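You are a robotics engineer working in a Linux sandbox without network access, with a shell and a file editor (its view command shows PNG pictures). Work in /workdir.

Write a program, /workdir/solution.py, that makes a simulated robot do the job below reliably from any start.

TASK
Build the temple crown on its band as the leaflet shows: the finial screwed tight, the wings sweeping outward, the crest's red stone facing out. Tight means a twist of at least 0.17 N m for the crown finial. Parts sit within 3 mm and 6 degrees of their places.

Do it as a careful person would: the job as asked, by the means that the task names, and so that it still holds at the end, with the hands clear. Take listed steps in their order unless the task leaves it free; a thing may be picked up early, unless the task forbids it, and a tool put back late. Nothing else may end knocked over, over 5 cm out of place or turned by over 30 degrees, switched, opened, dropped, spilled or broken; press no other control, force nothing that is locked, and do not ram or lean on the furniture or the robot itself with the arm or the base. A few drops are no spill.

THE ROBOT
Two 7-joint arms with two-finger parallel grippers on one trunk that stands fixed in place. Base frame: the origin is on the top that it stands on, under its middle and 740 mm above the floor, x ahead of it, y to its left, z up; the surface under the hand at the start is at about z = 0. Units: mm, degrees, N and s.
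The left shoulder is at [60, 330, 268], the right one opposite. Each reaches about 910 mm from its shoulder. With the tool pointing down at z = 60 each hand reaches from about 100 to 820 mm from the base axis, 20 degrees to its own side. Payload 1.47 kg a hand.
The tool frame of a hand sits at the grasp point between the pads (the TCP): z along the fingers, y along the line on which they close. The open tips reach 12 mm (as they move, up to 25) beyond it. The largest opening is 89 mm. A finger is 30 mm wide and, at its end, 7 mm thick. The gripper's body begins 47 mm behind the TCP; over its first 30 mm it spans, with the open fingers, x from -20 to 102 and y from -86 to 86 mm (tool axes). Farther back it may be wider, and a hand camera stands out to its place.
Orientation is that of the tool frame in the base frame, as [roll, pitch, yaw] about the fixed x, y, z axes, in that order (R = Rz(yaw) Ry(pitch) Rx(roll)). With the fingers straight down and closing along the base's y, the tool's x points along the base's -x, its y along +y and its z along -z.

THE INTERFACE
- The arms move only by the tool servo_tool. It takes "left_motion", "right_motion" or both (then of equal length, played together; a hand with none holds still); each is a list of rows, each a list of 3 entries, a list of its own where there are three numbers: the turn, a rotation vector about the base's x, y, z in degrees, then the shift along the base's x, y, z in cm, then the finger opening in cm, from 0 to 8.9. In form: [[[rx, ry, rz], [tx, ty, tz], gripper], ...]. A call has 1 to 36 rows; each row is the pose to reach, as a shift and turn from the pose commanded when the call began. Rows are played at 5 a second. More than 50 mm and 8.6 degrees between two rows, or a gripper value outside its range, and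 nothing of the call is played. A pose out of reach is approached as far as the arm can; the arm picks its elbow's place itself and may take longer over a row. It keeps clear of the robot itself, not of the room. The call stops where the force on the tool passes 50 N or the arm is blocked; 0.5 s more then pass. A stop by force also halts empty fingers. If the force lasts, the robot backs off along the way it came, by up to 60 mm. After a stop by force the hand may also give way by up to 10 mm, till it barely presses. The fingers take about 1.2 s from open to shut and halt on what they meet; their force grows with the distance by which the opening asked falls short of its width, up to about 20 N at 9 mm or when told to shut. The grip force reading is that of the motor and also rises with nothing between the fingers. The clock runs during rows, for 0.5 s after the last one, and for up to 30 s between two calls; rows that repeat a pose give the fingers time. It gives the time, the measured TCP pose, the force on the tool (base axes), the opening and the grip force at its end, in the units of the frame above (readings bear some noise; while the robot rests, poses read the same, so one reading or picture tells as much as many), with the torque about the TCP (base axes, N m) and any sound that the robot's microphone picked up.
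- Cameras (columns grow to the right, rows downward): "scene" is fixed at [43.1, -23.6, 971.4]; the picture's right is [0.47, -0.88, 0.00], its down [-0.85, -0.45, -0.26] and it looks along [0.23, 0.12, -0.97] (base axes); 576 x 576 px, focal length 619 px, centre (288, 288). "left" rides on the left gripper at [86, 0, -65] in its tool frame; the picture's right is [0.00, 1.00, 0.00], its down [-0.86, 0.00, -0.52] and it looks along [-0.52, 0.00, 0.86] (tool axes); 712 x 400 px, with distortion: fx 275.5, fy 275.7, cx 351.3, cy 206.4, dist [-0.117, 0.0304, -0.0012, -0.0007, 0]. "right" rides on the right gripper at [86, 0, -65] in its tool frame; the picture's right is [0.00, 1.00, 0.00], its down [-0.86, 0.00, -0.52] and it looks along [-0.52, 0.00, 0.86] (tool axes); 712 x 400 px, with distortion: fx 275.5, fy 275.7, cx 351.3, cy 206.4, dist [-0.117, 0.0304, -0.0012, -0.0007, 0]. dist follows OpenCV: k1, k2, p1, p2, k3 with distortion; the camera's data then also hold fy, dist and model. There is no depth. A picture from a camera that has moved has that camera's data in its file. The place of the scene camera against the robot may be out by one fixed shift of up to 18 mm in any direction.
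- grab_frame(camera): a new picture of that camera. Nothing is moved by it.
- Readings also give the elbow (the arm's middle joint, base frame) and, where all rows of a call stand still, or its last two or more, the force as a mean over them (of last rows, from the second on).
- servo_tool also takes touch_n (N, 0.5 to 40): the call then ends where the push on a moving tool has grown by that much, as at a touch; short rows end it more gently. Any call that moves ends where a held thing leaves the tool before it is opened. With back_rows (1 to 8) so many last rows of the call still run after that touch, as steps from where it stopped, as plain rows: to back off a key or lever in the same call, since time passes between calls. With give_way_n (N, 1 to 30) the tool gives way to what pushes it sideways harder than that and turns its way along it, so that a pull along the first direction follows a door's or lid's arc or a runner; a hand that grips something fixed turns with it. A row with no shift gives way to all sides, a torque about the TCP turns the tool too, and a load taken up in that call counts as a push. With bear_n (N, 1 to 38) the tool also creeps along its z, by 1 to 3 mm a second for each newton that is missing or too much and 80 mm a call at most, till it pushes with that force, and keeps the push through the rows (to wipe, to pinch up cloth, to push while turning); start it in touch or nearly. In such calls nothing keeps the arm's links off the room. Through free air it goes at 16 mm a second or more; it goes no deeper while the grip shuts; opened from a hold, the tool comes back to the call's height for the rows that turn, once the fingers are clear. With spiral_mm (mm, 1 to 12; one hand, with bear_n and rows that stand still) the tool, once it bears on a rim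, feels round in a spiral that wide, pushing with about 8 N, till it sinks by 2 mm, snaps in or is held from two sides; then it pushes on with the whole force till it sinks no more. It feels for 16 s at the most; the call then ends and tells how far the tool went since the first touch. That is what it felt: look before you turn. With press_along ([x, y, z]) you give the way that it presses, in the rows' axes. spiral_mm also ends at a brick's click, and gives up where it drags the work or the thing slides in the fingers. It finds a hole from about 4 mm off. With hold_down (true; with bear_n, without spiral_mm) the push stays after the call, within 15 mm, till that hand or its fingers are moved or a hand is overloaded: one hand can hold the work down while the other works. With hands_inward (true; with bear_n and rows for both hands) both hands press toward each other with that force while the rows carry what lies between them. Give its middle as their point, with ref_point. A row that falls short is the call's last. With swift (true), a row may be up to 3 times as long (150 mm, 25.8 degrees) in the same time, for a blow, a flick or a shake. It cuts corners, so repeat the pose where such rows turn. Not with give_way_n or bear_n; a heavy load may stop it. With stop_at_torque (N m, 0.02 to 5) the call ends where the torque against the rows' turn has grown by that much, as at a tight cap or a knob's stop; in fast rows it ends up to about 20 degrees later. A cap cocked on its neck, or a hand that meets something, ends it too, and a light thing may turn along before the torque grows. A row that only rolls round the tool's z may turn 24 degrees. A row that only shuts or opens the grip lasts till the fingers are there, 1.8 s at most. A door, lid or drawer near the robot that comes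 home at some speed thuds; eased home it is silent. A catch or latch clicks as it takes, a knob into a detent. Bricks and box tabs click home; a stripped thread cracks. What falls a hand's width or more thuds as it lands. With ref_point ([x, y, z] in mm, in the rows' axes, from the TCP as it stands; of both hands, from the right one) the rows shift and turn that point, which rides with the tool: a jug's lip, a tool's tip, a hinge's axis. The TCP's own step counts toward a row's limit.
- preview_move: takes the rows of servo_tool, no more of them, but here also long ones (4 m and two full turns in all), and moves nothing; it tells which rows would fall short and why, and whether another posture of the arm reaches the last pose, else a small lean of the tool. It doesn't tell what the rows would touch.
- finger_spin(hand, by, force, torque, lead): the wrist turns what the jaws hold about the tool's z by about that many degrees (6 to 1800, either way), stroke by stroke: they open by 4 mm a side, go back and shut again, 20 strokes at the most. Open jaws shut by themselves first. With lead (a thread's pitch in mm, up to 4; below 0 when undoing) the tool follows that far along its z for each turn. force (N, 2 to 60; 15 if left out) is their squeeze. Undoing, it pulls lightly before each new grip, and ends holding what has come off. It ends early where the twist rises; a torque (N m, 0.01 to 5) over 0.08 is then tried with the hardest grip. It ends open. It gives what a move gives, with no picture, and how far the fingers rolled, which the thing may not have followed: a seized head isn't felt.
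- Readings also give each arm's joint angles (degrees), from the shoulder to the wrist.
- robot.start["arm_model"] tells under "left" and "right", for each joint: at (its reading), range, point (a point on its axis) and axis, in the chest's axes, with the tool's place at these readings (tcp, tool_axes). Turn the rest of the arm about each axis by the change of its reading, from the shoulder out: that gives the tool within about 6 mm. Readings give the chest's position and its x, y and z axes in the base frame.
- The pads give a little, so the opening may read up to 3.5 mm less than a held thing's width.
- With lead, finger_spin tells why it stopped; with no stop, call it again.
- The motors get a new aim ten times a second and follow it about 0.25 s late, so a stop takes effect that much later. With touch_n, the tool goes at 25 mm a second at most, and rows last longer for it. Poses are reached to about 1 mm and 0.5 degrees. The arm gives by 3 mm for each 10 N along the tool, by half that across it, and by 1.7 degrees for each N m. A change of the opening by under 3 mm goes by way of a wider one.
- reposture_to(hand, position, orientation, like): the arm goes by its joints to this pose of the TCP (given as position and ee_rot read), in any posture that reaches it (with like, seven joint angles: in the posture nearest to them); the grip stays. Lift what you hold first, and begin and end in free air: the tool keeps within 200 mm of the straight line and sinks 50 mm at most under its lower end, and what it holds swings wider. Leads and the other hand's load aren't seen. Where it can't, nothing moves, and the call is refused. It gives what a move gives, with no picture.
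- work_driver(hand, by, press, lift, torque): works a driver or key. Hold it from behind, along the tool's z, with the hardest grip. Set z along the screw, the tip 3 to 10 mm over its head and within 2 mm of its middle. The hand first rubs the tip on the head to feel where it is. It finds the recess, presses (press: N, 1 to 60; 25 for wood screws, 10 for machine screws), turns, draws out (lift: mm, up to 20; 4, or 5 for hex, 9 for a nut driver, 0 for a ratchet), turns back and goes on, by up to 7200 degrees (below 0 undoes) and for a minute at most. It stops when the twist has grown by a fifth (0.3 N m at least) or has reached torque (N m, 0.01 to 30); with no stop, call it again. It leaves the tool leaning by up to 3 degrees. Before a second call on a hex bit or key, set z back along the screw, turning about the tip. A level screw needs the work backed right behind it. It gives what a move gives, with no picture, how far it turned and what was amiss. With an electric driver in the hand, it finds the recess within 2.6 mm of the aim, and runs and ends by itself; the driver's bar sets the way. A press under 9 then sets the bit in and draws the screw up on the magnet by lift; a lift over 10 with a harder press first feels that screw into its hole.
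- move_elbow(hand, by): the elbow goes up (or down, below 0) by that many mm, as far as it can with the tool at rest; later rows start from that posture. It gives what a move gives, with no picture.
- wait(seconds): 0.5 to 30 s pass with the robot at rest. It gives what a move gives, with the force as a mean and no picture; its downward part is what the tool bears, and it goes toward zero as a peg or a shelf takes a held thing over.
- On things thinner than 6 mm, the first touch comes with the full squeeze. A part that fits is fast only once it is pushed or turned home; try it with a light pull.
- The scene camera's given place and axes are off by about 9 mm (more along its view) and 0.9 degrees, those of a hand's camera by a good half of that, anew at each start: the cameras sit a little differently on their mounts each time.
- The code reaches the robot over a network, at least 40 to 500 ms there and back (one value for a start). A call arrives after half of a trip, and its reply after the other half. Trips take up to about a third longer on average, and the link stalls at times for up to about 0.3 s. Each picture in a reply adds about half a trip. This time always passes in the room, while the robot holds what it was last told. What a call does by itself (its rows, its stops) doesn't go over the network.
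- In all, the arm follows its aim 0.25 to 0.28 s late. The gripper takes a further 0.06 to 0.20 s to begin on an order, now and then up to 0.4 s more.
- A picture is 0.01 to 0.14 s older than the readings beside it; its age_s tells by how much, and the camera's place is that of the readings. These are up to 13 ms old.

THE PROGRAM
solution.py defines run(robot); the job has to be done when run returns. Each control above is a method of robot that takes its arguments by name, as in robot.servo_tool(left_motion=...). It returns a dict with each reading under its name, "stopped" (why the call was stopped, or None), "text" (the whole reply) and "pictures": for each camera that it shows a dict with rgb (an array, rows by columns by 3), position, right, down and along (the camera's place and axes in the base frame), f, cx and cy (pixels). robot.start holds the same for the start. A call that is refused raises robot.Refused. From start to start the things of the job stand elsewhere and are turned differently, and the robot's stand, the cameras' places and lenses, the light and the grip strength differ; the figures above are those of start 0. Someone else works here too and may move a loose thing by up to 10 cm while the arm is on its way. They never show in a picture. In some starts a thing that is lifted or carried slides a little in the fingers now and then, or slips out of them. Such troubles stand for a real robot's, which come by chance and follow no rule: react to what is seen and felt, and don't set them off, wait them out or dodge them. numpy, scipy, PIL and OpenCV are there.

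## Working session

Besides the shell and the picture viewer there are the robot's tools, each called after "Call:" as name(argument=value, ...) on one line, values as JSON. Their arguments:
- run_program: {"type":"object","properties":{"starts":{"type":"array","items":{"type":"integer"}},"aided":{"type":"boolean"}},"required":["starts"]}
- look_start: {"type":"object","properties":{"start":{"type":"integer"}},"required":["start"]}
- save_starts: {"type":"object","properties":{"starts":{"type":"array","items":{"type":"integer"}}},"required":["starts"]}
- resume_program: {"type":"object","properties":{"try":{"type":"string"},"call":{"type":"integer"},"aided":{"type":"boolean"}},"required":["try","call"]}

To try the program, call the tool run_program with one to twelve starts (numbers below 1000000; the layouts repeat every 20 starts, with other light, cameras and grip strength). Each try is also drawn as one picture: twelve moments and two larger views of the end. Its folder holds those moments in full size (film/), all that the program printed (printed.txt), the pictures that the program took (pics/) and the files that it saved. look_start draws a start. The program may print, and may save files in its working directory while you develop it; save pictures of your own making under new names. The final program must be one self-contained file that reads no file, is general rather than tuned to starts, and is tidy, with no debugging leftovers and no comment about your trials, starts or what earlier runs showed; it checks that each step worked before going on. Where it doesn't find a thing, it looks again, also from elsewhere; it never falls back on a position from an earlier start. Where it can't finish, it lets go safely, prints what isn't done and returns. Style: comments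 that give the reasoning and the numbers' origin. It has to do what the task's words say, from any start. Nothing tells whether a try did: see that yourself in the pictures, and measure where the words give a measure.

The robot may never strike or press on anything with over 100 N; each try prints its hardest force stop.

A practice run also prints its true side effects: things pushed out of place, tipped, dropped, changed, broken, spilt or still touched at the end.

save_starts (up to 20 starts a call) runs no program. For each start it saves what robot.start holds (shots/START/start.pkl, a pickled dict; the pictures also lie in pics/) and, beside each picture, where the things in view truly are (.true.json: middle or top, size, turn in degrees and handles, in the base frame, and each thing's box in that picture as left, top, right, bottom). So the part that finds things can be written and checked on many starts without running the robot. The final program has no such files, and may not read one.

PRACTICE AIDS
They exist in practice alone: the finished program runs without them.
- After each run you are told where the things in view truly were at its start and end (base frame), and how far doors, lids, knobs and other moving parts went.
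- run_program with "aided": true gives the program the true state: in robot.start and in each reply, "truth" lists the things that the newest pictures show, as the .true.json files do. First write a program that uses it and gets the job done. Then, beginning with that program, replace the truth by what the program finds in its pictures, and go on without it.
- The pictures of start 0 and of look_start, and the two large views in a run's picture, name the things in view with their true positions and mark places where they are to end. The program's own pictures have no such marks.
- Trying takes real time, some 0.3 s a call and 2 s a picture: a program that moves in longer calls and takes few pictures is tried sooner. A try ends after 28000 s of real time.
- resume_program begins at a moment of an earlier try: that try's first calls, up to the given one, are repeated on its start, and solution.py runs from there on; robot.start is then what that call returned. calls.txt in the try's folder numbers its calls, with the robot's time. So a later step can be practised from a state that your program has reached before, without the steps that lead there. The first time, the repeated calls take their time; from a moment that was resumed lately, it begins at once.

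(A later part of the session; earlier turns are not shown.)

```bash
cd /workdir; cat dev/src/40_edges* dev/src/50_shapes*
```

```text
# --------------------------------------------------------------------------- shapes as a camera sees them

# A tone is a mix of red, green and blue that is higher inside an edge than outside it.
BRIGHT = np.array([0.1, 0.7, 0.2])  # little red, so that the red felt counts as dark
GOLDEN = np.array([0.3, 0.8, -1.1])
GREY = np.array([-1.2, 0.8, 0.4])  # grey against the red felt
EITHER = np.zeros(3)  # any change of colour will do
PLATE = 4  # the thickness of fan, wings and crest


def edge_samples(points, tangents, first, second, tone, sharp):
    """Rows of: point, tangent, normals of the two faces that meet there, tone, and whether it is a crease.

    A smooth edge shows only where it is the silhouette; a crease shows whenever its first face does.
    """
    columns = np.broadcast_arrays(points, unit(tangents), unit(first), unit(second), tone, np.full(3, float(sharp)))
    return np.concatenate(columns, axis=-1).reshape(-1, 18)[:, :16]


def line(a, b, first, second, tone, spacing=2.0):
    a, b = np.array(a, float), np.array(b, float)
    count = max(1, int(np.linalg.norm(b - a) / spacing))
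    return edge_samples(a + np.outer((np.arange(count) + 0.5) / count, b - a), b - a, first, second, tone, True)


def rectangle(centre, half_x, half_y, tone, spacing=2.0):
    """The rim of a level face."""
    return np.vstack([line(centre + out * depth - along * (length - 1), centre + out * depth + along * (length - 1),
                           Z, out, tone, spacing)
                      for out, depth, along, length in ((X, half_x, Y, half_y), (-X, half_x, Y, half_y),
                                                        (Y, half_y, X, half_x), (-Y, half_y, X, half_x))])


def spokes(count):
    angles = np.arange(count) * 2 * np.pi / count
    return np.stack([np.cos(angles), np.sin(angles), np.zeros(count)], axis=1)


def rim(radius, height, tone, up=1, side=(1, 0)):
    """The round edge of a level face that looks up (or down); side is the normal of the wall, (out, up)."""
    out = spokes(int(np.clip(radius * 3, 16, 100)))
    return edge_samples(out * radius + Z * height, np.cross(Z, out), Z * up, out * side[0] + Z * side[1], tone, True)


def wall(profile, tone):
    """The silhouette of a turned surface; the profile lists (radius, height) from the bottom upward."""
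    profile, out, half_step = np.array(profile, float), spokes(60), np.tan(np.pi / 60)
    around, slopes = np.cross(Z, out), unit(np.diff(profile, axis=0))
    normals = [out * rise - Z * spread for spread, rise in slopes]
    samples = [edge_samples(out * radius + Z * height, around, below, above, tone, False)
               for (radius, height), below, above in zip(profile[1:], normals, normals[1:])
               if np.cross(below[0], above[0])[1] < 0]  # a hollow is never a silhouette
    for low, high, (spread, rise), normal in zip(profile, profile[1:], slopes, normals):
        count = max(1, round(np.linalg.norm(high - low) / 2))
        skew = around * half_step * rise
        samples += [edge_samples(out * radius + Z * height, out * spread + Z * rise, normal + skew, normal - skew,
                                 tone, False)
                    for radius, height in low + np.outer((np.arange(count) + 0.5) / count, high - low)]
    return np.vstack(samples)


def cutout(corners, tone):
    """The silhouette of a plate in the x-z plane; its corners (x, z) run anticlockwise from the tab."""
    corners = np.array([[x, 0, z] for x, z in corners], float)
    edges = np.vstack([line(a + face * PLATE / 2, b + face * PLATE / 2, face, np.cross(Y, b - a), tone)
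                       for a, b in zip(corners, corners[1:]) for face in (Y, -Y)])
    edges[:, 15] = 0
    return edges


class Shape:
    """Edges for finding a thing in pictures, solids that enclose it, and cores that can hide its own edges."""

    def __init__(self, name, edges, solids, cores=()):
        self.name, self.edges, self.solids, self.cores = name, np.vstack(edges), solids, cores
        self.points = np.vstack([solid.surface(7) for solid in solids] or [np.zeros(3)])
        self.middle = (self.points.min(axis=0) + self.points.max(axis=0)) / 2

    def covers(self, pose):
        """Solids that are sure to be there when the shape is at this pose."""
        return []

    def outline(self, eye):
        """The edges that show from the eye (in the shape's frame): points, tangents, outward directions, tones."""
        points, tangents, first, second, tones = (self.edges[:, k:k + 3] for k in range(0, 15, 3))
        sight = unit(eye - points)
        sees_first, sees_second = np.sum(first * sight, axis=1) > 0, np.sum(second * sight, axis=1) > 0
        crease = sees_first & sees_second & (self.edges[:, 15] > 0)
        shown = np.flatnonzero((crease | (sees_first != sees_second))
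                               & (np.abs(np.sum(tangents * sight, axis=1)) < 0.95))
        for core in self.cores:
            shown = shown[~core.hides(points[shown], eye, -0.6)]
        off_first = second - first * np.sum(first * second, axis=1, keepdims=True)
        outward = np.where(crease[:, None], off_first, first + second)[shown]
        across = unit(np.cross(tangents[shown], sight[shown]))
        return points[shown], tangents[shown], across * np.sign(np.sum(across * outward, axis=1))[:, None], tones[shown]


class Thing:
    """A shape at a pose. `doubt` is how far the pose may be off: mm along, then degrees about the axes of `axes`."""

    def __init__(self, shape, pose, doubt=(0,) * 6, axes=None):
        self.shape, self.pose, self.doubt = shape, pose, np.array(doubt, float)
        self.axes = shifted(self.middle) if axes is None else axes
        self.support = 0.0  # the share of its edges that the last fit found in the pictures
        self.exposed = 0  # the number of edge points that had a chance to show

    @property
    def middle(self):
        return moved(self.pose, self.shape.middle)[0]

    def solids(self):
        return [solid.at(self.pose) for solid in self.shape.solids]


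class View:
    """A picture from the camera of an arm, with the tool's pose at the time, or else from the scene camera."""

    def __init__(self, picture, arm=None, tool=None, hiders=()):
        self.picture, self.arm, self.tool, self.hiders = picture, arm, tool, hiders
        self.rgb = cv2.GaussianBlur(picture["rgb"].astype(np.float32), (0, 0), 0.6)

    @property
    def camera(self):
        if self.arm is None:
            return np.vstack([np.array([self.picture[key] for key in ("right", "down", "along", "position")]).T,
                              [0, 0, 0, 1]])
        # The tool's reading is good to 0.2 mm; the place that comes with a picture only to 1 mm.
        return self.tool @ CAMERA_MOUNT @ self.arm.mount_error

    def project(self, points):
        """Pixel positions, by OpenCV's lens model; points far outside the picture get one outside it."""
        camera, lens = self.camera, self.picture
        local = (points - place(camera)) @ camera[:3, :3]
        depth = np.maximum(local[..., 2], 1e-3)
        x, y = np.clip(local[..., 0] / depth, -2.5, 2.5), np.clip(local[..., 1] / depth, -2.5, 2.5)
        k1, k2, p1, p2, k3 = lens.get("dist", np.zeros(5))
        r2 = x * x + y * y
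        gain = 1 + r2 * (k1 + r2 * (k2 + r2 * k3))
        return np.stack([lens["f"] * (x * gain + 2 * p1 * x * y + p2 * (r2 + 2 * x * x)) + lens["cx"],
                         lens.get("fy", lens["f"]) * (y * gain + p1 * (r2 + 2 * y * y) + 2 * p2 * x * y) + lens["cy"]],
                        axis=-1)

    def grain(self, point):
        """The pixels that count as one at that point: from nearer than 200 mm, a shape's own errors outweigh them."""
        return max(1.0, 200 / np.linalg.norm(place(self.camera) - point))

    def frames(self, points):
        pixels = self.project(points)
        return np.all((pixels > 6) & (pixels < np.array(self.rgb.shape[1::-1]) - 7), axis=-1)

    def shows(self, points, others=()):
        """Whether the points are in the picture with no finger or other solid in front of them."""
        shown, eye, solids = self.frames(points), place(self.camera), [*self.hiders, *others]
        if shown.any() and solids:
            # Only a solid whose bounding ball reaches into the cone of sight needs the exact test.
            sight = points[shown].mean(axis=0) - eye
            balls = np.array([solid.middle for solid in solids]) - eye
            spans = np.array([solid.size + 1 for solid in solids]) / np.linalg.norm(balls, axis=1)
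            gaps = angle_between(balls, sight) - np.degrees(np.arcsin(np.minimum(spans, 1)))
            for k in np.flatnonzero(gaps < angle_between(points[shown] - eye, sight).max()):
                shown[shown] = ~solids[k].hides(points[shown], eye, 1.0)
        return shown

    def expects(self, shape, pose, others):
        """The shape's edges that should show: points, their pixels per mm outward, normals in the picture, tones."""
        points, tangents, outward, tones = shape.outline(moved(inverse(pose), place(self.camera))[0])
        shown = self.shows(moved(pose, points), [*others, *shape.covers(pose)])
        points, tangents, outward = moved(pose, points[shown]), tangents[shown], outward[shown] @ pose[:3, :3].T
        pixels = self.project(points)
        normals = unit(self.project(points + tangents @ pose[:3, :3].T * 0.1) - pixels)[:, ::-1] * [1, -1]
        rates = np.sum((self.project(points + outward * 0.1) - pixels) * normals, axis=1, keepdims=True) / 0.1
        return points, outward * np.abs(rates), normals * np.sign(rates), tones[shown]

    def colours(self, pixels):
        grid = pixels.reshape(len(pixels), -1, 2).astype(np.float32)
        found = cv2.remap(self.rgb, grid, None, cv2.INTER_LINEAR, borderMode=cv2.BORDER_REPLICATE)
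        return found.reshape(pixels.shape[:-1] + (3,))


def edge_strength(inner, outer, tones):
    """The step of the tone from outside to inside, as a share of the brightness there."""
    step = inner - outer
    toned = np.where(np.any(tones != 0, axis=-1), np.sum(step * tones, axis=-1), np.linalg.norm(step, axis=-1) / 1.5)
    return toned, toned / ((inner + outer).mean(axis=-1) / 2 + 30)


def firmness(contrast):
    """0 for grain and soft shading, 1 for a clear edge."""
    return np.clip((contrast - 0.03) / 0.12, 0, 1)


def match_edges(thing, view, reach, others=()):
    """Searches across each expected edge, up to `reach` grains, for the real one.

    Returns the edge points, the grains that the edge moves per mm of each, the grains that it is off,
    and how firmly it was found.
    """
    points, rates, normals, tones = view.expects(thing.shape, thing.pose, others)
    if not len(points):
        return points, rates, np.zeros(0), np.zeros(0)
    pixels, along = view.project(points), normals[:, ::-1] * [1, -1]
    grain = view.grain(points.mean(axis=0))
    reach *= grain
    offsets = np.arange(-reach - 1.5, reach + 1.6, 0.5)
    profiles = np.mean([view.colours((pixels + along * side)[:, None] + normals[:, None] * offsets[:, None])
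                        for side in (-1, 0, 1)], axis=0)
    step, contrast = edge_strength(profiles[:, :-4], profiles[:, 4:], tones[:, None])
    before, peak, after, offsets = step[:, :-2], step[:, 1:-1], step[:, 2:], offsets[3:-3]
    firm = firmness(contrast[:, 1:-1]) * (peak >= before) * (peak > after)
    best = np.arange(len(points)), np.argmax(firm * (np.abs(contrast[:, 1:-1]) ** 0.5)
                                             * np.exp(-(offsets / reach) ** 2), axis=1)
    fraction = (after[best] - before[best]) / np.maximum(2 * (2 * peak[best] - before[best] - after[best]), 1e-6)
    return points, rates / grain, (offsets[best[1]] + 0.5 * np.clip(fraction, -0.5, 0.5)) / grain, firm[best]


MOUNT_DOUBT = np.array([8, 8, 8, 0.7, 0.7, 0.7])  # mm and degrees by which a camera may sit off its mount


def nudged(pose, axes, change):
    return axes @ shifted(change[:3]) @ turned(change[3:]) @ inverse(axes) @ pose


def fit(things, views, reaches, calibrate=(), others=()):
    """Moves the things, and the mounts of the cameras named, until the shapes' edges lie on the pictures' edges.

    This is Gauss-Newton with the doubts as priors. The search narrows from one reach to the next.
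    """
    doubt = np.concatenate([thing.doubt for thing in things] + [MOUNT_DOUBT for _ in calibrate])
    origins = [thing.pose for thing in things] + [arm.mount_error for arm in calibrate]
    change = np.zeros(len(doubt))
    for reach in reaches:
        normal, pull = np.zeros((len(doubt),) * 2), np.zeros(len(doubt))
        for number, thing in enumerate(things):
            blockers = list(others) + [solid for other in things if other is not thing for solid in other.solids()]
            found = expected = 0
            for view in views:
                points, rates, offsets, firm = match_edges(thing, view, reach, blockers)
                found, expected = found + np.sum(firm * np.exp(-offsets ** 2)), expected + len(points)
                jacobian = np.zeros((len(points), len(doubt)))
                movers = [(number, thing.axes, 1)] + [(len(things) + k, view.camera, -1)
                                                      for k, arm in enumerate(calibrate) if arm is view.arm]
                for k, axes, sign in movers:
                    levers = np.radians(np.cross(points - place(axes), rates))
                    jacobian[:, 6 * k:6 * k + 6] = sign * np.hstack([rates @ axes[:3, :3], levers @ axes[:3, :3]])
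                weights = firm / (1 + (offsets / (reach / 3)) ** 2) ** 2
                normal += jacobian.T @ (jacobian * weights[:, None])
                pull += jacobian.T @ (offsets * weights)
            thing.support, thing.exposed = found / max(expected, 20), expected
        prior = 1 / np.maximum(doubt, 1e-4) ** 2
        change += np.linalg.solve(normal + np.diag(prior), pull - prior * change)
        for thing, origin, step in zip(things, origins, change.reshape(-1, 6)):
            thing.pose = nudged(origin, thing.axes, step)
        for arm, origin, step in zip(calibrate, origins[len(things):], change.reshape(-1, 6)[len(things):]):
            arm.mount_error = origin @ nudged(np.eye(4), np.eye(4), step)

# --------------------------------------------------------------------------- the board and the crown
# All sizes were measured from calibrated hand camera pictures. A part's frame is at its foot, z up.

BOARD_TOP, BOARD_HALF = 12, np.array([160, 320])
BOARD = Shape("board", [rectangle(Z * BOARD_TOP, 149.9, 309.9, -BRIGHT, 10),
                        rectangle(Z * 11.2, 159.8, 319.7, BRIGHT, 10)], [])
FLOORS = [column(2000, -100, 0), Solid([*-BOARD_HALF, -100], [*BOARD_HALF, BOARD_TOP])]
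# Room left for what stands round the board: the leaflet leans back behind it, a heaped basket is to its left
# and folded shirts are to its right.
SURROUNDINGS = [Solid([0, -900, -100], [400, 900, 400], frame=shifted(X * 170) @ turned(Y * 33)),
                Solid([-170, 322, 0], [400, 900, 70]), Solid([-170, 335, 0], [400, 900, 160]),
                Solid([-170, -900, 0], [400, -325, 50])]
HOLDER = Solid([-15, -9, 0], [15, 9, 13])  # the wooden block that a plate stands in, in the plate's frame
HOLDER_FLOOR = 2  # above the felt

# The band's frame is level with the table, 12 mm under its bed. The crest's socket is toward -y.
ROD_TOP, SOCKET_TOP, SOCKET_FLOOR = 158, 60, 47
SOCKETS = [(0, 40, 12.4), (47.5, 0, 9.4), (-47.5, 0, 9.4), (0, -40, 9.4)]  # x, y, half the length
SOCKET_STONE = np.array([0, -46, 52])
BAND_RIMS = [rim(35.1, 64.9, BRIGHT), rim(75.1, 32.8, GREY), wall([(2.6, 75), (2.6, 140)], EITHER)]
SOCKET_RIMS = [edges for x, y, half in SOCKETS
               for edges in (rectangle(np.array([x, y, SOCKET_TOP - 0.3]), half, 5.25, BRIGHT),
                             rectangle(np.array([x, y, SOCKET_TOP + 0.2]), half - 2.9, 2.35, -BRIGHT))]
BED, DRUM, ROD = column(75, BOARD_TOP, 33), column(35.5, 33, 65), column(3, 65, ROD_TOP)
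SOCKET_BODIES = [Solid([x - half, y - 5.25, 44], [x + half, y + 5.25, SOCKET_TOP]) for x, y, half in SOCKETS]


class Grips:
    """Ways to hold a part that all find it equally wide: tool poses in its frame, each with a cost."""

    def __init__(self, width, poses_and_costs, margin=13):
        self.width = width
        self.poses, self.costs = (np.array(values) for values in zip(*poses_and_costs))
        self.approach = min(width + 2 * margin, FULL_OPENING)  # the opening that goes down over it
        # The tower leaves a finger hardly any room behind a plate's face.
        self.release = min(width + (5 if width == PLATE else 9), FULL_OPENING)


class Part(Shape):
    """A shape that can be handled: a flat one, or else a turned one.

    Its `grips` are firm; its `pinches` use only a corner of the pads, for when it has fallen over.
    """

    def __init__(self, name, edges, solids, cores, grips, pinches, flat):
        super().__init__(name, edges, solids, cores)
        self.grips, self.pinches, self.flat = grips, pinches, flat
        self.spins = all_round(1 if flat else 24)  # the turns that leave it the same

    def in_holder(self, pose):
        """Nothing else keeps a plate upright on the board."""
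        return self.flat and pose[2, 2] > 0.98 and pose[2, 3] < BOARD_TOP + 8

    def covers(self, pose):
        return [HOLDER.at(pose)] if self.in_holder(pose) else []

    def standing(self):
        """The usual postures: in a holder, square to the board; else upright, astride the board's edge or upturned."""
        return all_round(4) if self.flat else [turned(-Y * tilt) for tilt in (0, 20, 180)]

    def tumbled(self):
        """All postures, in steps of about 20 degrees."""
        tilts = range(0, 91, 18) if self in (FAN, CREST) else range(0, 181, 20)  # their two sides have one outline
        leans = [lean for tilt in tilts
                 for lean in all_round(max(1, round(18 * np.sin(np.radians(tilt)))), turned(Y * tilt))]
        if not self.flat:
            return leans
        return [lean @ turn for lean in leans for turn in all_round(4 if self is FAN else 20, turned(X * 90))]


def grip_at(point, orientation, width, side, depth):
    """The tool pose that has the point `depth` behind the fingertips and `side` off the pads' middle."""
    return shifted(point) @ orientation @ shifted([-side, 0, depth - fingertip(width)])


def round_part(name, edges, solids, cores, waist):
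    """A turned part, held across its widest ring, `waist` above its foot."""
    width, grips = 2 * solids[0].half[0], []
    for tilt in (0, 15, -15, 30, -30, 40, -40, 50, -50, 60, -60):
        # The waist is as far inside both edges of the pad as leaves the pad's corner 2.5 mm above the foot.
        inset = (waist - 2.5) / (np.cos(np.radians(tilt)) + abs(np.sin(np.radians(tilt))))
        side = np.sign(tilt) * (inset - PAD)
        grips.append((grip_at(Z * waist, pointing(0, tilt), width, side, inset), abs(tilt) / 12))
    pinches = [(grip_at(Z * waist, pointing(0, tilt), width, side, depth), 24 / min(depth, PAD - abs(side)))
               for tilt in range(-170, 181, 10) for side in (-10, -5, 0, 5, 10) for depth in (5, 9)]
    return Part(name, edges, solids, cores, [Grips(width, grips)], [Grips(width, pinches, margin=7)], flat=False)


def tier(name, profile):
    (base, _), (bulge, waist), _, (top, height) = profile
    edges = [rim(top, height, BRIGHT, side=(1, 0.4)), rim(3.2, height, -BRIGHT), wall(profile, EITHER),
             rim(base, 0, BRIGHT, up=-1)[::2], rim(3.2, 0, -BRIGHT, up=-1)]
    solids = [column(bulge, 0, waist), column(bulge, waist, height, taper=bulge - top - 0.5)]
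    return round_part(name, edges, solids, [column(top, 0, height)], waist)


def slab(left, right, bottom, top):
    return Solid([left, -PLATE / 2, bottom], [right, PLATE / 2, top])


def face_grips(points):
    """Pads on a plate's faces, over one of the points (x, z). Over the tab it is least apt to swivel."""
    return Grips(PLATE, [(grip_at([x, 0, z], pointing(heading, tilt), PLATE, side, 10),
                          np.hypot(2 * x, z - 30) / 20 + abs(side) / 10 + abs(tilt) / 30)
                         for (x, z), heading, tilt, side
                         in itertools.product(points, (0, 180), range(-60, 61, 10), (-7, 0, 7))])


def edge_grips(width, x, z):
    """Pads on a plate's edges, across the point (x, z)."""
    return Grips(width, [(grip_at([x, 0, z], pointing(heading, tilt), width, side, 10), abs(side) / 10 + abs(tilt) / 20)
                         for heading, tilt, side in itertools.product((90, -90), range(-70, 71, 10), (-7, 0, 7))])


def edge_pinches(width, x, z, skew):
    """The same on a line turned by the skew, with the pads' corners dipping only a little past the plate's middle."""
    pinches = []
    for heading, tilt, dip in itertools.product((90, -90), (35, 50, 60, 75, 90), (1.2, 2.5, 5, 9)):
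        # The plate's middle cuts a corner off the pad; the point goes half-way along that cut.
        along_tip = min(dip / np.cos(np.radians(tilt)), 2 * PAD)
        depth = (dip - along_tip / 2 * np.cos(np.radians(tilt))) / np.sin(np.radians(tilt))
        for sign in (1, -1):
            orientation = turned(Y * skew) @ pointing(heading, sign * tilt)
            pinches.append((grip_at([x, 0, z], orientation, width, sign * (PAD - along_tip / 2), depth),
                            20 / (1 + dip) + abs(skew) / 20))
    return Grips(width, pinches, margin=6)


def tab_corners(half):
    return [(-half, 14), (-half, 0), (half, 0), (half, 14)]


def plate(name, corners, tab, tone, solids, grips, chords):
    """A flat ornament on a 14 mm tab; `tab` is half its width. It can be pinched across the chords."""
    edges = [cutout(tab_corners(tab) + corners + tab_corners(tab)[:1], tone)]
    return Part(name, edges, solids + [slab(-tab, tab, 0, 14)], [], grips,
                [edge_pinches(*chord) for chord in chords], flat=True)


LARGE = tier("large tier", [(28.2, 0), (29.2, 13), (26.3, 24.4), (24, 31)])
MEDIUM = tier("medium tier", [(22, 0), (23, 12.4), (20.4, 20.8), (18, 27)])
SMALL = tier("small tier", [(15.8, 0), (16.6, 10.4), (13.9, 17.6), (11.6, 23)])
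FINIAL_BODY = [column(12.2, 0, 13), column(7.1, 13, 29)]
FINIAL_PROFILE = [(0, 0), (12.2, 0), (12.2, 13), (7.1, 16.8), (10, 25), (7, 30), (3.2, 36), (0.6, 42)]
FINIAL = round_part("finial", [wall(FINIAL_PROFILE, GOLDEN)], FINIAL_BODY + [column(10, 18, 30), column(5, 30, 42)],
                    FINIAL_BODY, 9)
FAN = plate("fan", [(40.8 * np.sin(a), 53.1 - 40.8 * np.cos(a)) for a in np.radians(np.linspace(17, 343, 45))], 9,
            EITHER, [column(40.8, -PLATE / 2, PLATE / 2).at(shifted(Z * 53.1) @ turned(X * 90))],
            [edge_grips(81.6, 0, 53.1), face_grips([(-20, 74), (20, 74)])],
            [(81.6, 0, 53.1, skew) for skew in (0, 25, -25, 50, -50)])
FAN_TAB = Shape("tab", [cutout(tab_corners(9), EITHER)], FAN.solids[1:], FAN.solids[:1])
# A wing sweeps toward its +x.
WING = plate("wing", [(10, 14), (16, 23.2), (20.8, 42), (23, 64.5), (3, 56), (-9, 42), (-12, 27), (-8.8, 14)], 6,
             GOLDEN, [slab(-12, 17, 14, 28), slab(-11, 22, 28, 48), slab(-3, 23, 48, 57), slab(8, 23, 57, 64)],
             [face_grips([(6, 40), (12, 48), (13, 54)])],
             [(28.6, 3.9, 33.8, 13), (31.3, 3.5, 32.6, 37), (70.7, 8.5, 32.3, -66)])
CREST_SIDE = [(9.8, 14), (16.8, 24), (19.2, 35.6), (14.4, 49.3)]
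CREST = plate("crest", CREST_SIDE + [(0, 68.6)] + [(-x, z) for x, z in CREST_SIDE[::-1]], 6, GOLDEN,
              [slab(-19, 19, 14, 50), slab(-12, 12, 50, 59), slab(-5, 5, 59, 68)],
              [face_grips([(-11, 48), (-7, 53), (7, 53), (11, 48)]), edge_grips(38.4, 0, 35.6)],
              [(38.4, 0, 35.6, 0), (40.6, 1.2, 36.7, 39), (40.6, -1.2, 36.7, -39), (68.6, 0, 34.3, 90)])
CREST_STONE = np.array([0, -2.5, 37])

# The leaflet's steps, with each part's seat in the band's frame. The stone and the wings' tips point outward.
FLIP = turned(Z * 180)
STEPS = [(LARGE, shifted(Z * 66)), (MEDIUM, shifted(Z * 97)), (SMALL, shifted(Z * 124)), (FINIAL, shifted(Z * 147)),
         (FAN, shifted([0, 40, SOCKET_FLOOR])), (WING, shifted([47.5, 0, SOCKET_FLOOR])),
         (WING, shifted([-47.5, 0, SOCKET_FLOOR]) @ FLIP), (CREST, shifted([0, -40, SOCKET_FLOOR]))]
THREAD_LENGTH, THREAD_PITCH = 6.5, 1.5  # the finial meets the thread this far above its seat


def band_shape(mounted, with_sockets=True):
    """The band, partly hidden by the parts on it. Without its sockets and plates it looks the same all round."""
    solids = [DRUM, ROD] + SOCKET_BODIES * with_sockets + [solid.at(seat) for part, seat in mounted
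                                                           for solid in part.solids if with_sockets or not part.flat]
    return Shape("band", BAND_RIMS + SOCKET_RIMS * with_sockets, solids, solids)
```

```bash
cd /workdir; cat dev/src/60_search* dev/src/70_table*
```

```text
# --------------------------------------------------------------------------- finding things

# Of a thing's edges, 0.5 to 0.8 show on the thing itself and under 0.4 elsewhere. The share that has to show
# where the thing is expected, and where it is only the best of many guesses:
FOUND, SURE = 0.42, 0.5


def likeness(shape, poses, view, others):
    """For poses that differ by a small shift: how much of the shape's outline the picture shows there, 0 to 1."""
    middle = poses[len(poses) // 2]
    points, _, normals, tones = view.expects(shape, middle, others)
    if not len(points):
        return np.zeros(len(poses))
    some = slice(None, None, len(points) // 40 + 1)
    pixels = view.project(points[some] + (place(poses) - place(middle))[:, None])
    across = 2 * view.grain(place(middle)) * normals[some]
    contrast = edge_strength(view.colours(pixels - across), view.colours(pixels + across), tones[some])[1]
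    return firmness(contrast / 2).sum(axis=1) / max(len(points[some]), 20)


def best_views(views, point, others, count):
    """Views that show the point from about 200 mm away, and from directions that differ."""
    views = [view for view in views if view.shows(point[None], others)[0]]
    sights, chosen = np.array([place(view.camera) - point for view in views]).reshape(-1, 3), []
    faults = np.abs(np.log(np.linalg.norm(sights, axis=1) / 200))
    for _ in range(min(count, len(views))):
        best = np.argmin(faults)
        chosen.append(views[best])
        faults += np.exp(-angle_between(sights, sights[best]) / 20)
        faults[best] = np.inf
    return chosen


def search(shape, guesses, doubt, others=(), tries=3, axes=None):
    """The best fit of the shape from the likeliest guesses. A guess is an array of shifted poses with its views."""
    rivals = [(np.zeros(len(poses)), poses, views) for poses, views in guesses if views]
    for k in range(max([len(views) for _, views in guesses], default=0)):
        rivals = sorted([(scores + likeness(shape, poses, views[k % len(views)], others), poses, views)
                         for scores, poses, views in rivals], key=lambda rival: -rival[0].max())
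        if k:  # one picture may mislead; from the second on, the worse two thirds drop out with each
            rivals = rivals[:max(len(rivals) // 3, 3 * tries)]
    best = Thing(shape, np.eye(4))
    for scores, poses, views in rivals[:tries]:
        thing = Thing(shape, poses[np.argmax(scores)], doubt, axes)
        fit([thing], views, (4, 3, 2, 1.5), others=others)
        best = max(best, thing, key=lambda candidate: candidate.support)
    return best


def follow_tab(fan, views, others=()):
    """The fan's disc fits at any spin, so its tab is sought on its own, all round the disc.

    Turns the fan to suit, if it is far out. Returns whether the tab showed.
    """
    hub = fan.pose @ shifted(FAN.solids[0].middle)
    spins = [nudged(fan.pose, hub, np.r_[0, 0, 0, Y * spin]) for spin in range(0, 360, 3)]
    tab = search(FAN_TAB, [(pose[None], views) for pose in spins], (0.1, 0.1, 0.1, 0.1, 2, 0.1), others, axes=hub)
    if tab.support > SURE and apart(tab.pose, fan.pose)[1] > 6:
        fan.pose = tab.pose
    return tab.support > SURE


def stone_side(pose, stone, beside, views, others):
    """Above 0 if a red stone is at that point of the -y side, below 0 if it is on the far side, 0 if unseen.

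    Gold and silver both mirror the red felt, so the stone's redness is weighed against the metal `beside` mm away.
    """
    seen = []
    for side, frame in ((1, pose), (-1, pose @ FLIP)):
        points = moved(frame, stone + np.outer([0, -beside, beside], X))
        for view in views:
            facing = unit(place(view.camera) - points[0]) @ -frame[:3, 1]
            if facing > 0.25 and view.shows(points - frame[:3, 1] * 2, others).all():
                colours = view.colours(view.project(points))
                green = colours[:, 1] / (colours[:, 0] + 10)
                seen.append(side * (green[1:].min() - green[0] - 0.1) * facing)
    return sum(seen)


# --------------------------------------------------------------------------- what is on the table

PART_DOUBT, BAND_DOUBT = (3, 3, 3, 8, 8, 8), (3, 3, 0, 0, 0, 3)


class Table:
    """Where the board, the band and the parts are, as the hand cameras have last shown them."""

    def __init__(self, robot, arms):
        self.robot, self.arms = robot, arms
        self.board = self.band = None
        self.mounted = []  # the steps that are done
        self.loose = []  # the other parts, as far as they were found
        self.holders = []  # (part, pose) of each plate that was seen standing in its holder
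        self.scenes = []  # the scene camera's first and latest view with everything accounted for
        self.vacated = []  # where the last part was picked up
        self.surveys = 0

    def floors(self):
        """What a fingertip may touch: the table, the board and the band's bed."""
        return [solid.at(self.board.pose) for solid in FLOORS] + [BED.at(self.band.pose)]

    def surroundings(self):
        return [solid.at(self.board.pose) for solid in SURROUNDINGS] if self.board else []

    def things(self, without=None):
        return [solid for thing in [self.band] + self.loose if thing is not without for solid in thing.solids()]

    def solids(self, without=None):
        """Everything else, which a hand has to keep off."""
        return self.surroundings() + [HOLDER.at(pose) for _, pose in self.holders] + self.things(without)

    def park(self):
        for arm in self.arms:
            arm.park(self.surroundings())

    def views_from(self, arm, aims):
        """Pictures for aims of (target, heading, tilt, distance). The other arm makes way first."""
        if arm.part:
            return []  # the part would be in the way
        arm.partner.park(self.surroundings())
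        return [view for target, *way in aims for view in arm.look_at(np.array(target, float), *way, self.surroundings())]

    def variation(self):
        """Degrees by which the viewpoints are turned, so that a new survey looks from elsewhere."""
        return (-30, 0, 30)[self.surveys % 3]

    def overviews(self):
        """Each arm looks over its half of the table."""
        self.surveys += 1
        return [view for arm in self.arms for view in self.views_from(arm, [
            ([x, y * arm.outward, 0], self.variation() - heading * arm.outward, tilt, 360)
            for x, y, heading, tilt in ((290, 290, 0, 25), (290, 70, 0, 25), (240, 150, 130, 10))])]

    def orbit(self, arm, target, turns=(-110, 0, 110)):
        """Pictures from round the target; the turns count from the far side as the arm's shoulder sees it."""
        beyond = heading_of(target - arm.shoulder)
        distance = 235 + 40 * (len(self.mounted) > 2 and target[2] > 60)  # the finial makes the crown taller
        return self.views_from(arm, [(target, beyond + turn, -5, distance) for turn in turns])

    def glance(self):
        self.park()
        return View(self.robot.grab_frame(camera="scene")["pictures"]["scene"])

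    def changed_spots(self, then):
        """Where the scene camera shows a change on or beside the board. Metal is bright: the greatest gain is first."""
        now = self.glance()
        # That camera's given place is some 20 mm out; where it seems to show the board tells by how much.
        board = search(BOARD, [(spread(self.board.pose, grid(50, 50, 2)), [now])], (5, 5, 10, 0, 0, 1))
        area = grid(260, 400, 2) + [-50, 0, BOARD_TOP + 10]
        before, after = (cv2.GaussianBlur(view.colours(now.project(moved(board.pose, area))), (0, 0), 1.5)
                         for view in (then, now))
        changed = np.linalg.norm(after - before, axis=2) > 8 + 0.12 * (after + before).mean(axis=2)
        area = moved(self.board.pose, area)
        for arm in self.arms:  # an arm never parks in quite the same posture
            changed &= np.linalg.norm((area - arm.shoulder)[..., :2], axis=2) > 125
        gain = np.maximum((after - before) @ BRIGHT, 5)
        count, labels = cv2.connectedComponents(cv2.dilate(changed.astype(np.uint8), np.ones((4, 4))))
        patches = sorted((changed & (labels == label) for label in range(1, count)), key=lambda at: -gain[at].sum())
        return [area[patch].mean(axis=0) for patch in patches[:4] if patch.sum() > 30]

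    def survey(self):
        """Finds everything afresh."""
        views = self.overviews()
        if self.band and self.refit_band(views):
            views += self.orbit(self.nearest_arm(place(self.band.pose)), place(self.band.pose) + Z * 70)
        else:
            views += self.find_band(views)
        # From above the plates are seen edge-on; their faces show from before and behind the board.
        middle = moved(self.board.pose, np.array([-45, -200, 45]))[0]
        views += self.views_from(self.nearest_arm(middle), [(middle, 0, -15, 270), (middle, 165, -10, 250)])
        self.find_parts(views)
        self.park()

    def nearest_arm(self, point):
        return min(self.arms, key=lambda arm: np.linalg.norm(arm.shoulder - point))

    def find_band(self, overviews):
        """Finds board and band and, by them, how the cameras really sit on the hands. Returns the new pictures."""

        def roughly(shape, middles, half, step):
            # Until the cameras are calibrated their pictures disagree by several pixels, so each stands alone.
            found = max((search(shape, [(spread(shifted(middle), grid(half, half, step)), [view]) for middle in middles],
                                (5, 5, 10, 0, 0, 1), tries=2) for view in overviews), key=lambda thing: thing.support)
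            if found.support < FOUND:
                raise Trouble(f"the {shape.name} is not to be seen")
            return Thing(shape, shifted(place(found.pose) * [1, 1, 0]), (15, 15, 0, 0, 0, 1))

        self.board = board = self.board or roughly(BOARD, grid(40, 240, 40).reshape(-1, 3) + X * 320, 20, 4)
        band = roughly(band_shape(self.mounted, False), grid(180, 300, 60).reshape(-1, 3) + place(board.pose), 30, 3)
        orbits = [view for arm in self.arms[::-1]
                  for view in self.orbit(arm, place(band.pose) + Z * 70, (-140, -70, 0, 70, 140))]
        views = overviews + orbits
        fit([band, board], views, (24, 16, 12, 8, 5, 3, 2), calibrate=self.arms)
        shape = band_shape(self.mounted)
        band = search(shape, [(pose[None], orbits[::2]) for pose in band.pose @ all_round(120)], BAND_DOUBT, tries=2)
        # The sockets look nearly the same after half a turn; the stone on the crest's socket tells the front.
        side = stone_side(band.pose, SOCKET_STONE, 7, orbits, band.solids())
        band = Thing(shape, band.pose @ FLIP if side < 0 else band.pose, BAND_DOUBT)
        fit([band, board], views, (3, 2, 1.5, 1.5), calibrate=self.arms)
        if band.support < FOUND or abs(side) < 0.05:
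            raise Trouble("the band does not show clearly")
        self.band = band
        return orbits

    def refit_band(self, views, others=()):
        """Follows a small shift of the band. False if the pictures show its place, and it is not there."""
        band = Thing(band_shape(self.mounted), self.band.pose, BAND_DOUBT)
        fit([band], views, (5, 3, 2, 1.5), others=others)
        if band.support > FOUND and apart(band.pose, self.band.pose)[0] > 0.7:  # less is the fit's own scatter
            self.band = band
        return band.support > FOUND or band.exposed < 40

    def rested(self, part, postures, spots):
        """For each posture, the part's poses with its middle over the spots, let down on whatever is there."""
        spots = spots.reshape(-1, 3) * [1, 1, 0]
        cells = spots.mean(axis=0) + grid(*np.ptp(spots[:, :2], axis=0) / 2 + 70, 2)
        heights = np.zeros(cells.shape[:2])
        for solid in (self.floors() + [HOLDER.at(pose) for _, pose in self.holders]
                      + [solid.at(self.band.pose) for solid in [DRUM] + SOCKET_BODIES]):
            inside = solid.distance(cells + Z * solid.middle[2]) < 0
            heights[inside] = np.maximum(heights[inside], solid.middle[2] + solid.half[2])
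        results = []
        for posture in postures:
            points = moved(posture, part.points - part.middle)
            under = np.rint((spots[:, None, :2] + points[:, :2] - cells[0, 0, :2]) / 2).astype(int)
            poses = spread(posture @ shifted(-part.middle), spots)
            poses[:, 2, 3] += (heights[under[..., 0], under[..., 1]] - points[:, 2]).max(axis=1)
            if part.in_holder(posture):
                poses[:, 2, 3] = BOARD_TOP + HOLDER_FLOOR
            results.append(poses)
        return results

    def find_parts(self, views):
        """Looks for every part not on the band yet: where it last was, then standing anywhere, then fallen."""
        missing, earlier, spots = [part for part, _ in STEPS[len(self.mounted):]], self.loose, []
        self.loose = []

        def accept(thing, seen_in):
            if thing.support > SURE and self.add(thing, seen_in):
                missing.remove(thing.shape)
                return True
            return False

        if thing := self.find_at_seat(views):
            self.loose.append(thing)
            missing.pop(0)
        for thing in earlier:
            if thing.shape in missing and thing.pose[2, 2] > 0.9:
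                accept(self.best_fit(thing.shape, [thing.pose[None]], views), views)
        tiles = moved(self.board.pose, grid(199.5, 285, 57).reshape(-1, 3) - 55 * X)  # the board and the mat before it
        for part in list(missing):
            guesses = [poses for tile in tiles for poses in self.rested(part, part.standing(), self.around(tile, 27))]
            thing = self.best_fit(part, guesses, views)
            if not accept(thing, views):
                spots.append(thing.middle)
        if missing and self.scenes:
            spots = (self.changed_spots(self.scenes[-1]) + [thing.middle for thing in earlier if thing.shape in missing]
                     + self.vacated + self.changed_spots(self.scenes[0]) + spots)
        while missing and spots:
            spot = spots[0] * [1, 1, 0] + Z * 25
            spots = [other for other in spots if np.linalg.norm((other - spot)[:2]) > 20]
            near = self.orbit(arm := self.nearest_arm(spot), spot, np.array([-135, -45, 45, 135]) + self.variation())
            if len(near) < 4:
                near += self.orbit(arm.partner, spot, (-90, 0, 90))
            for part in list(missing) * (len(near) > 2):  # some posture or other fits anything in just two pictures
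                guesses = self.rested(part, part.tumbled(), self.around(spot, 24))
                accept(self.best_fit(part, guesses, near, 60), near)

    def around(self, spot, half):
        """Spots in a square round the spot, but for those where a part is known to be."""
        spots = grid(half, half, 3).reshape(-1, 3) + spot
        for thing in self.loose:
            spots = spots[np.linalg.norm((spots - thing.middle)[:, :2], axis=1) > 12]
        return spots

    def best_fit(self, part, guesses, views, tries=6):
        near = functools.cache(lambda *spot: best_views(views, np.array(spot), [], 6))
        guesses = [(poses, near(*moved(poses[len(poses) // 2], part.middle)[0].round(-1))) for poses in guesses]
        rough = search(part, guesses, PART_DOUBT, self.things(), tries)
        if not rough.support:
            return rough
        # A guess may be 10 degrees out, which is more than one round of fitting makes good.
        fine = Thing(part, rough.pose, PART_DOUBT)
        fit([fine], near(*rough.middle.round(-1)), (6, 4, 3, 2, 1.5), others=self.things())
        return max(rough, fine, key=lambda thing: thing.support)

    def level(self, thing):
        """A part that seems to lie or stand nearly flat on what is under it does so exactly."""
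        part, axis = thing.shape, thing.pose[:3, 1 if thing.shape.flat else 2]
        posture = swing(axis, Z * np.sign(axis[2])) @ shifted(-place(thing.pose)) @ thing.pose
        pose = self.rested(part, [posture], thing.middle)[0][0]
        if np.abs(moved(pose, part.points) - moved(thing.pose, part.points)).max() < 2:
            thing.pose = pose

    def add(self, thing, views):
        """Lists the thing as loose, unless it is a known thing over again, or its stone or tab does not show."""
        part, others = thing.shape, self.things()
        if min(solid.distance(thing.middle) for solid in others) < 3:
            return False
        if part is FAN and not part.in_holder(thing.pose) and not follow_tab(thing, views, others):
            return False
        if part is CREST:
            side = stone_side(thing.pose, CREST_STONE, 9, views, others)
            if abs(side) < 0.02:
                return False
            thing.pose = thing.pose @ FLIP if side < 0 else thing.pose
        self.level(thing)
        if not part.flat:  # of all its spins, the one that has its y level
            axis = thing.pose[:3, 2]
            thing.pose = shifted(place(thing.pose)) @ turned(Z * heading_of(axis)) @ turned(Y * angle_between(axis, Z))
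        self.loose.append(thing)
        if part.in_holder(thing.pose) and all(apart(thing.pose, pose)[0] > 20 for _, pose in self.holders):
            self.holders.append((part, shifted(place(thing.pose)) @ turned(Z * heading_of(thing.pose[:3, 0]))))
        return True

    def find_at_seat(self, views):
        """The part of the next step if it is on the band at or a little above its seat, else None."""
        part, seat = STEPS[len(self.mounted)]
        others = [solid for solid in self.band.solids() if solid.half[0] > 3]  # the rod is inside the part
        seat = self.band.pose @ seat
        # A plate has play in its socket, and can lean by 3 degrees.
        guesses = [spread(seat @ turned(X * lean), np.outer(np.arange(0, 12, 1.5), Z))
                   for lean in ((0, 2.5, -2.5) if part.flat else (0,))]
        near = best_views(views, moved(seat, part.middle)[0] + Z * 20, [], 6)
        thing = search(part, [(poses, near) for poses in guesses], (1, 1, 3, 3, 3, 3), others, axes=seat)
        if thing.support < FOUND:
            return None
        if part is FAN:
            follow_tab(thing, near, others)
        if part is CREST and stone_side(thing.pose, CREST_STONE, 9, views, others) < -0.05:
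            thing.pose = thing.pose @ FLIP
        return thing

    def free_spots(self):
        """The two roomiest places on the felt."""
        spots = moved(self.board.pose, grid(80, 200, 20).reshape(-1, 3) + Z * BOARD_TOP)
        room = clearance(spots[:, None], self.solids() + [BED.at(self.band.pose)], far=120.0)
        first = spots[np.argmax(room)]
        return np.array([first, spots[np.argmax(room * (np.linalg.norm(spots - first, axis=1) > 100))]])

    def rests(self, part):
        """Poses in which the part could be left: those standing, and those lying."""
        spots = self.free_spots()
        if not part.flat:
            # From a lean of 30 degrees it falls back on its base. It tapers, so it lies with its top a little down.
            return [np.vstack(self.rested(part, postures, spots))
                    for postures in ([np.eye(4), *all_round(8, turned(Y * 30))], all_round(8, turned(Y * 112)))]
        holders = [pose @ turn for kind, pose in self.holders for turn in (np.eye(4), FLIP)
                   if (kind is FAN) == (part is FAN)  # the fan's tab is wider than the others
                   and all(np.linalg.norm(thing.middle - place(pose)) > 52 for thing in self.loose)]
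        return [np.reshape(holders, (-1, 4, 4)),
                np.vstack(self.rested(part, [*all_round(6, turned(X * 90)), *all_round(6, turned(-X * 90))], spots))]
```

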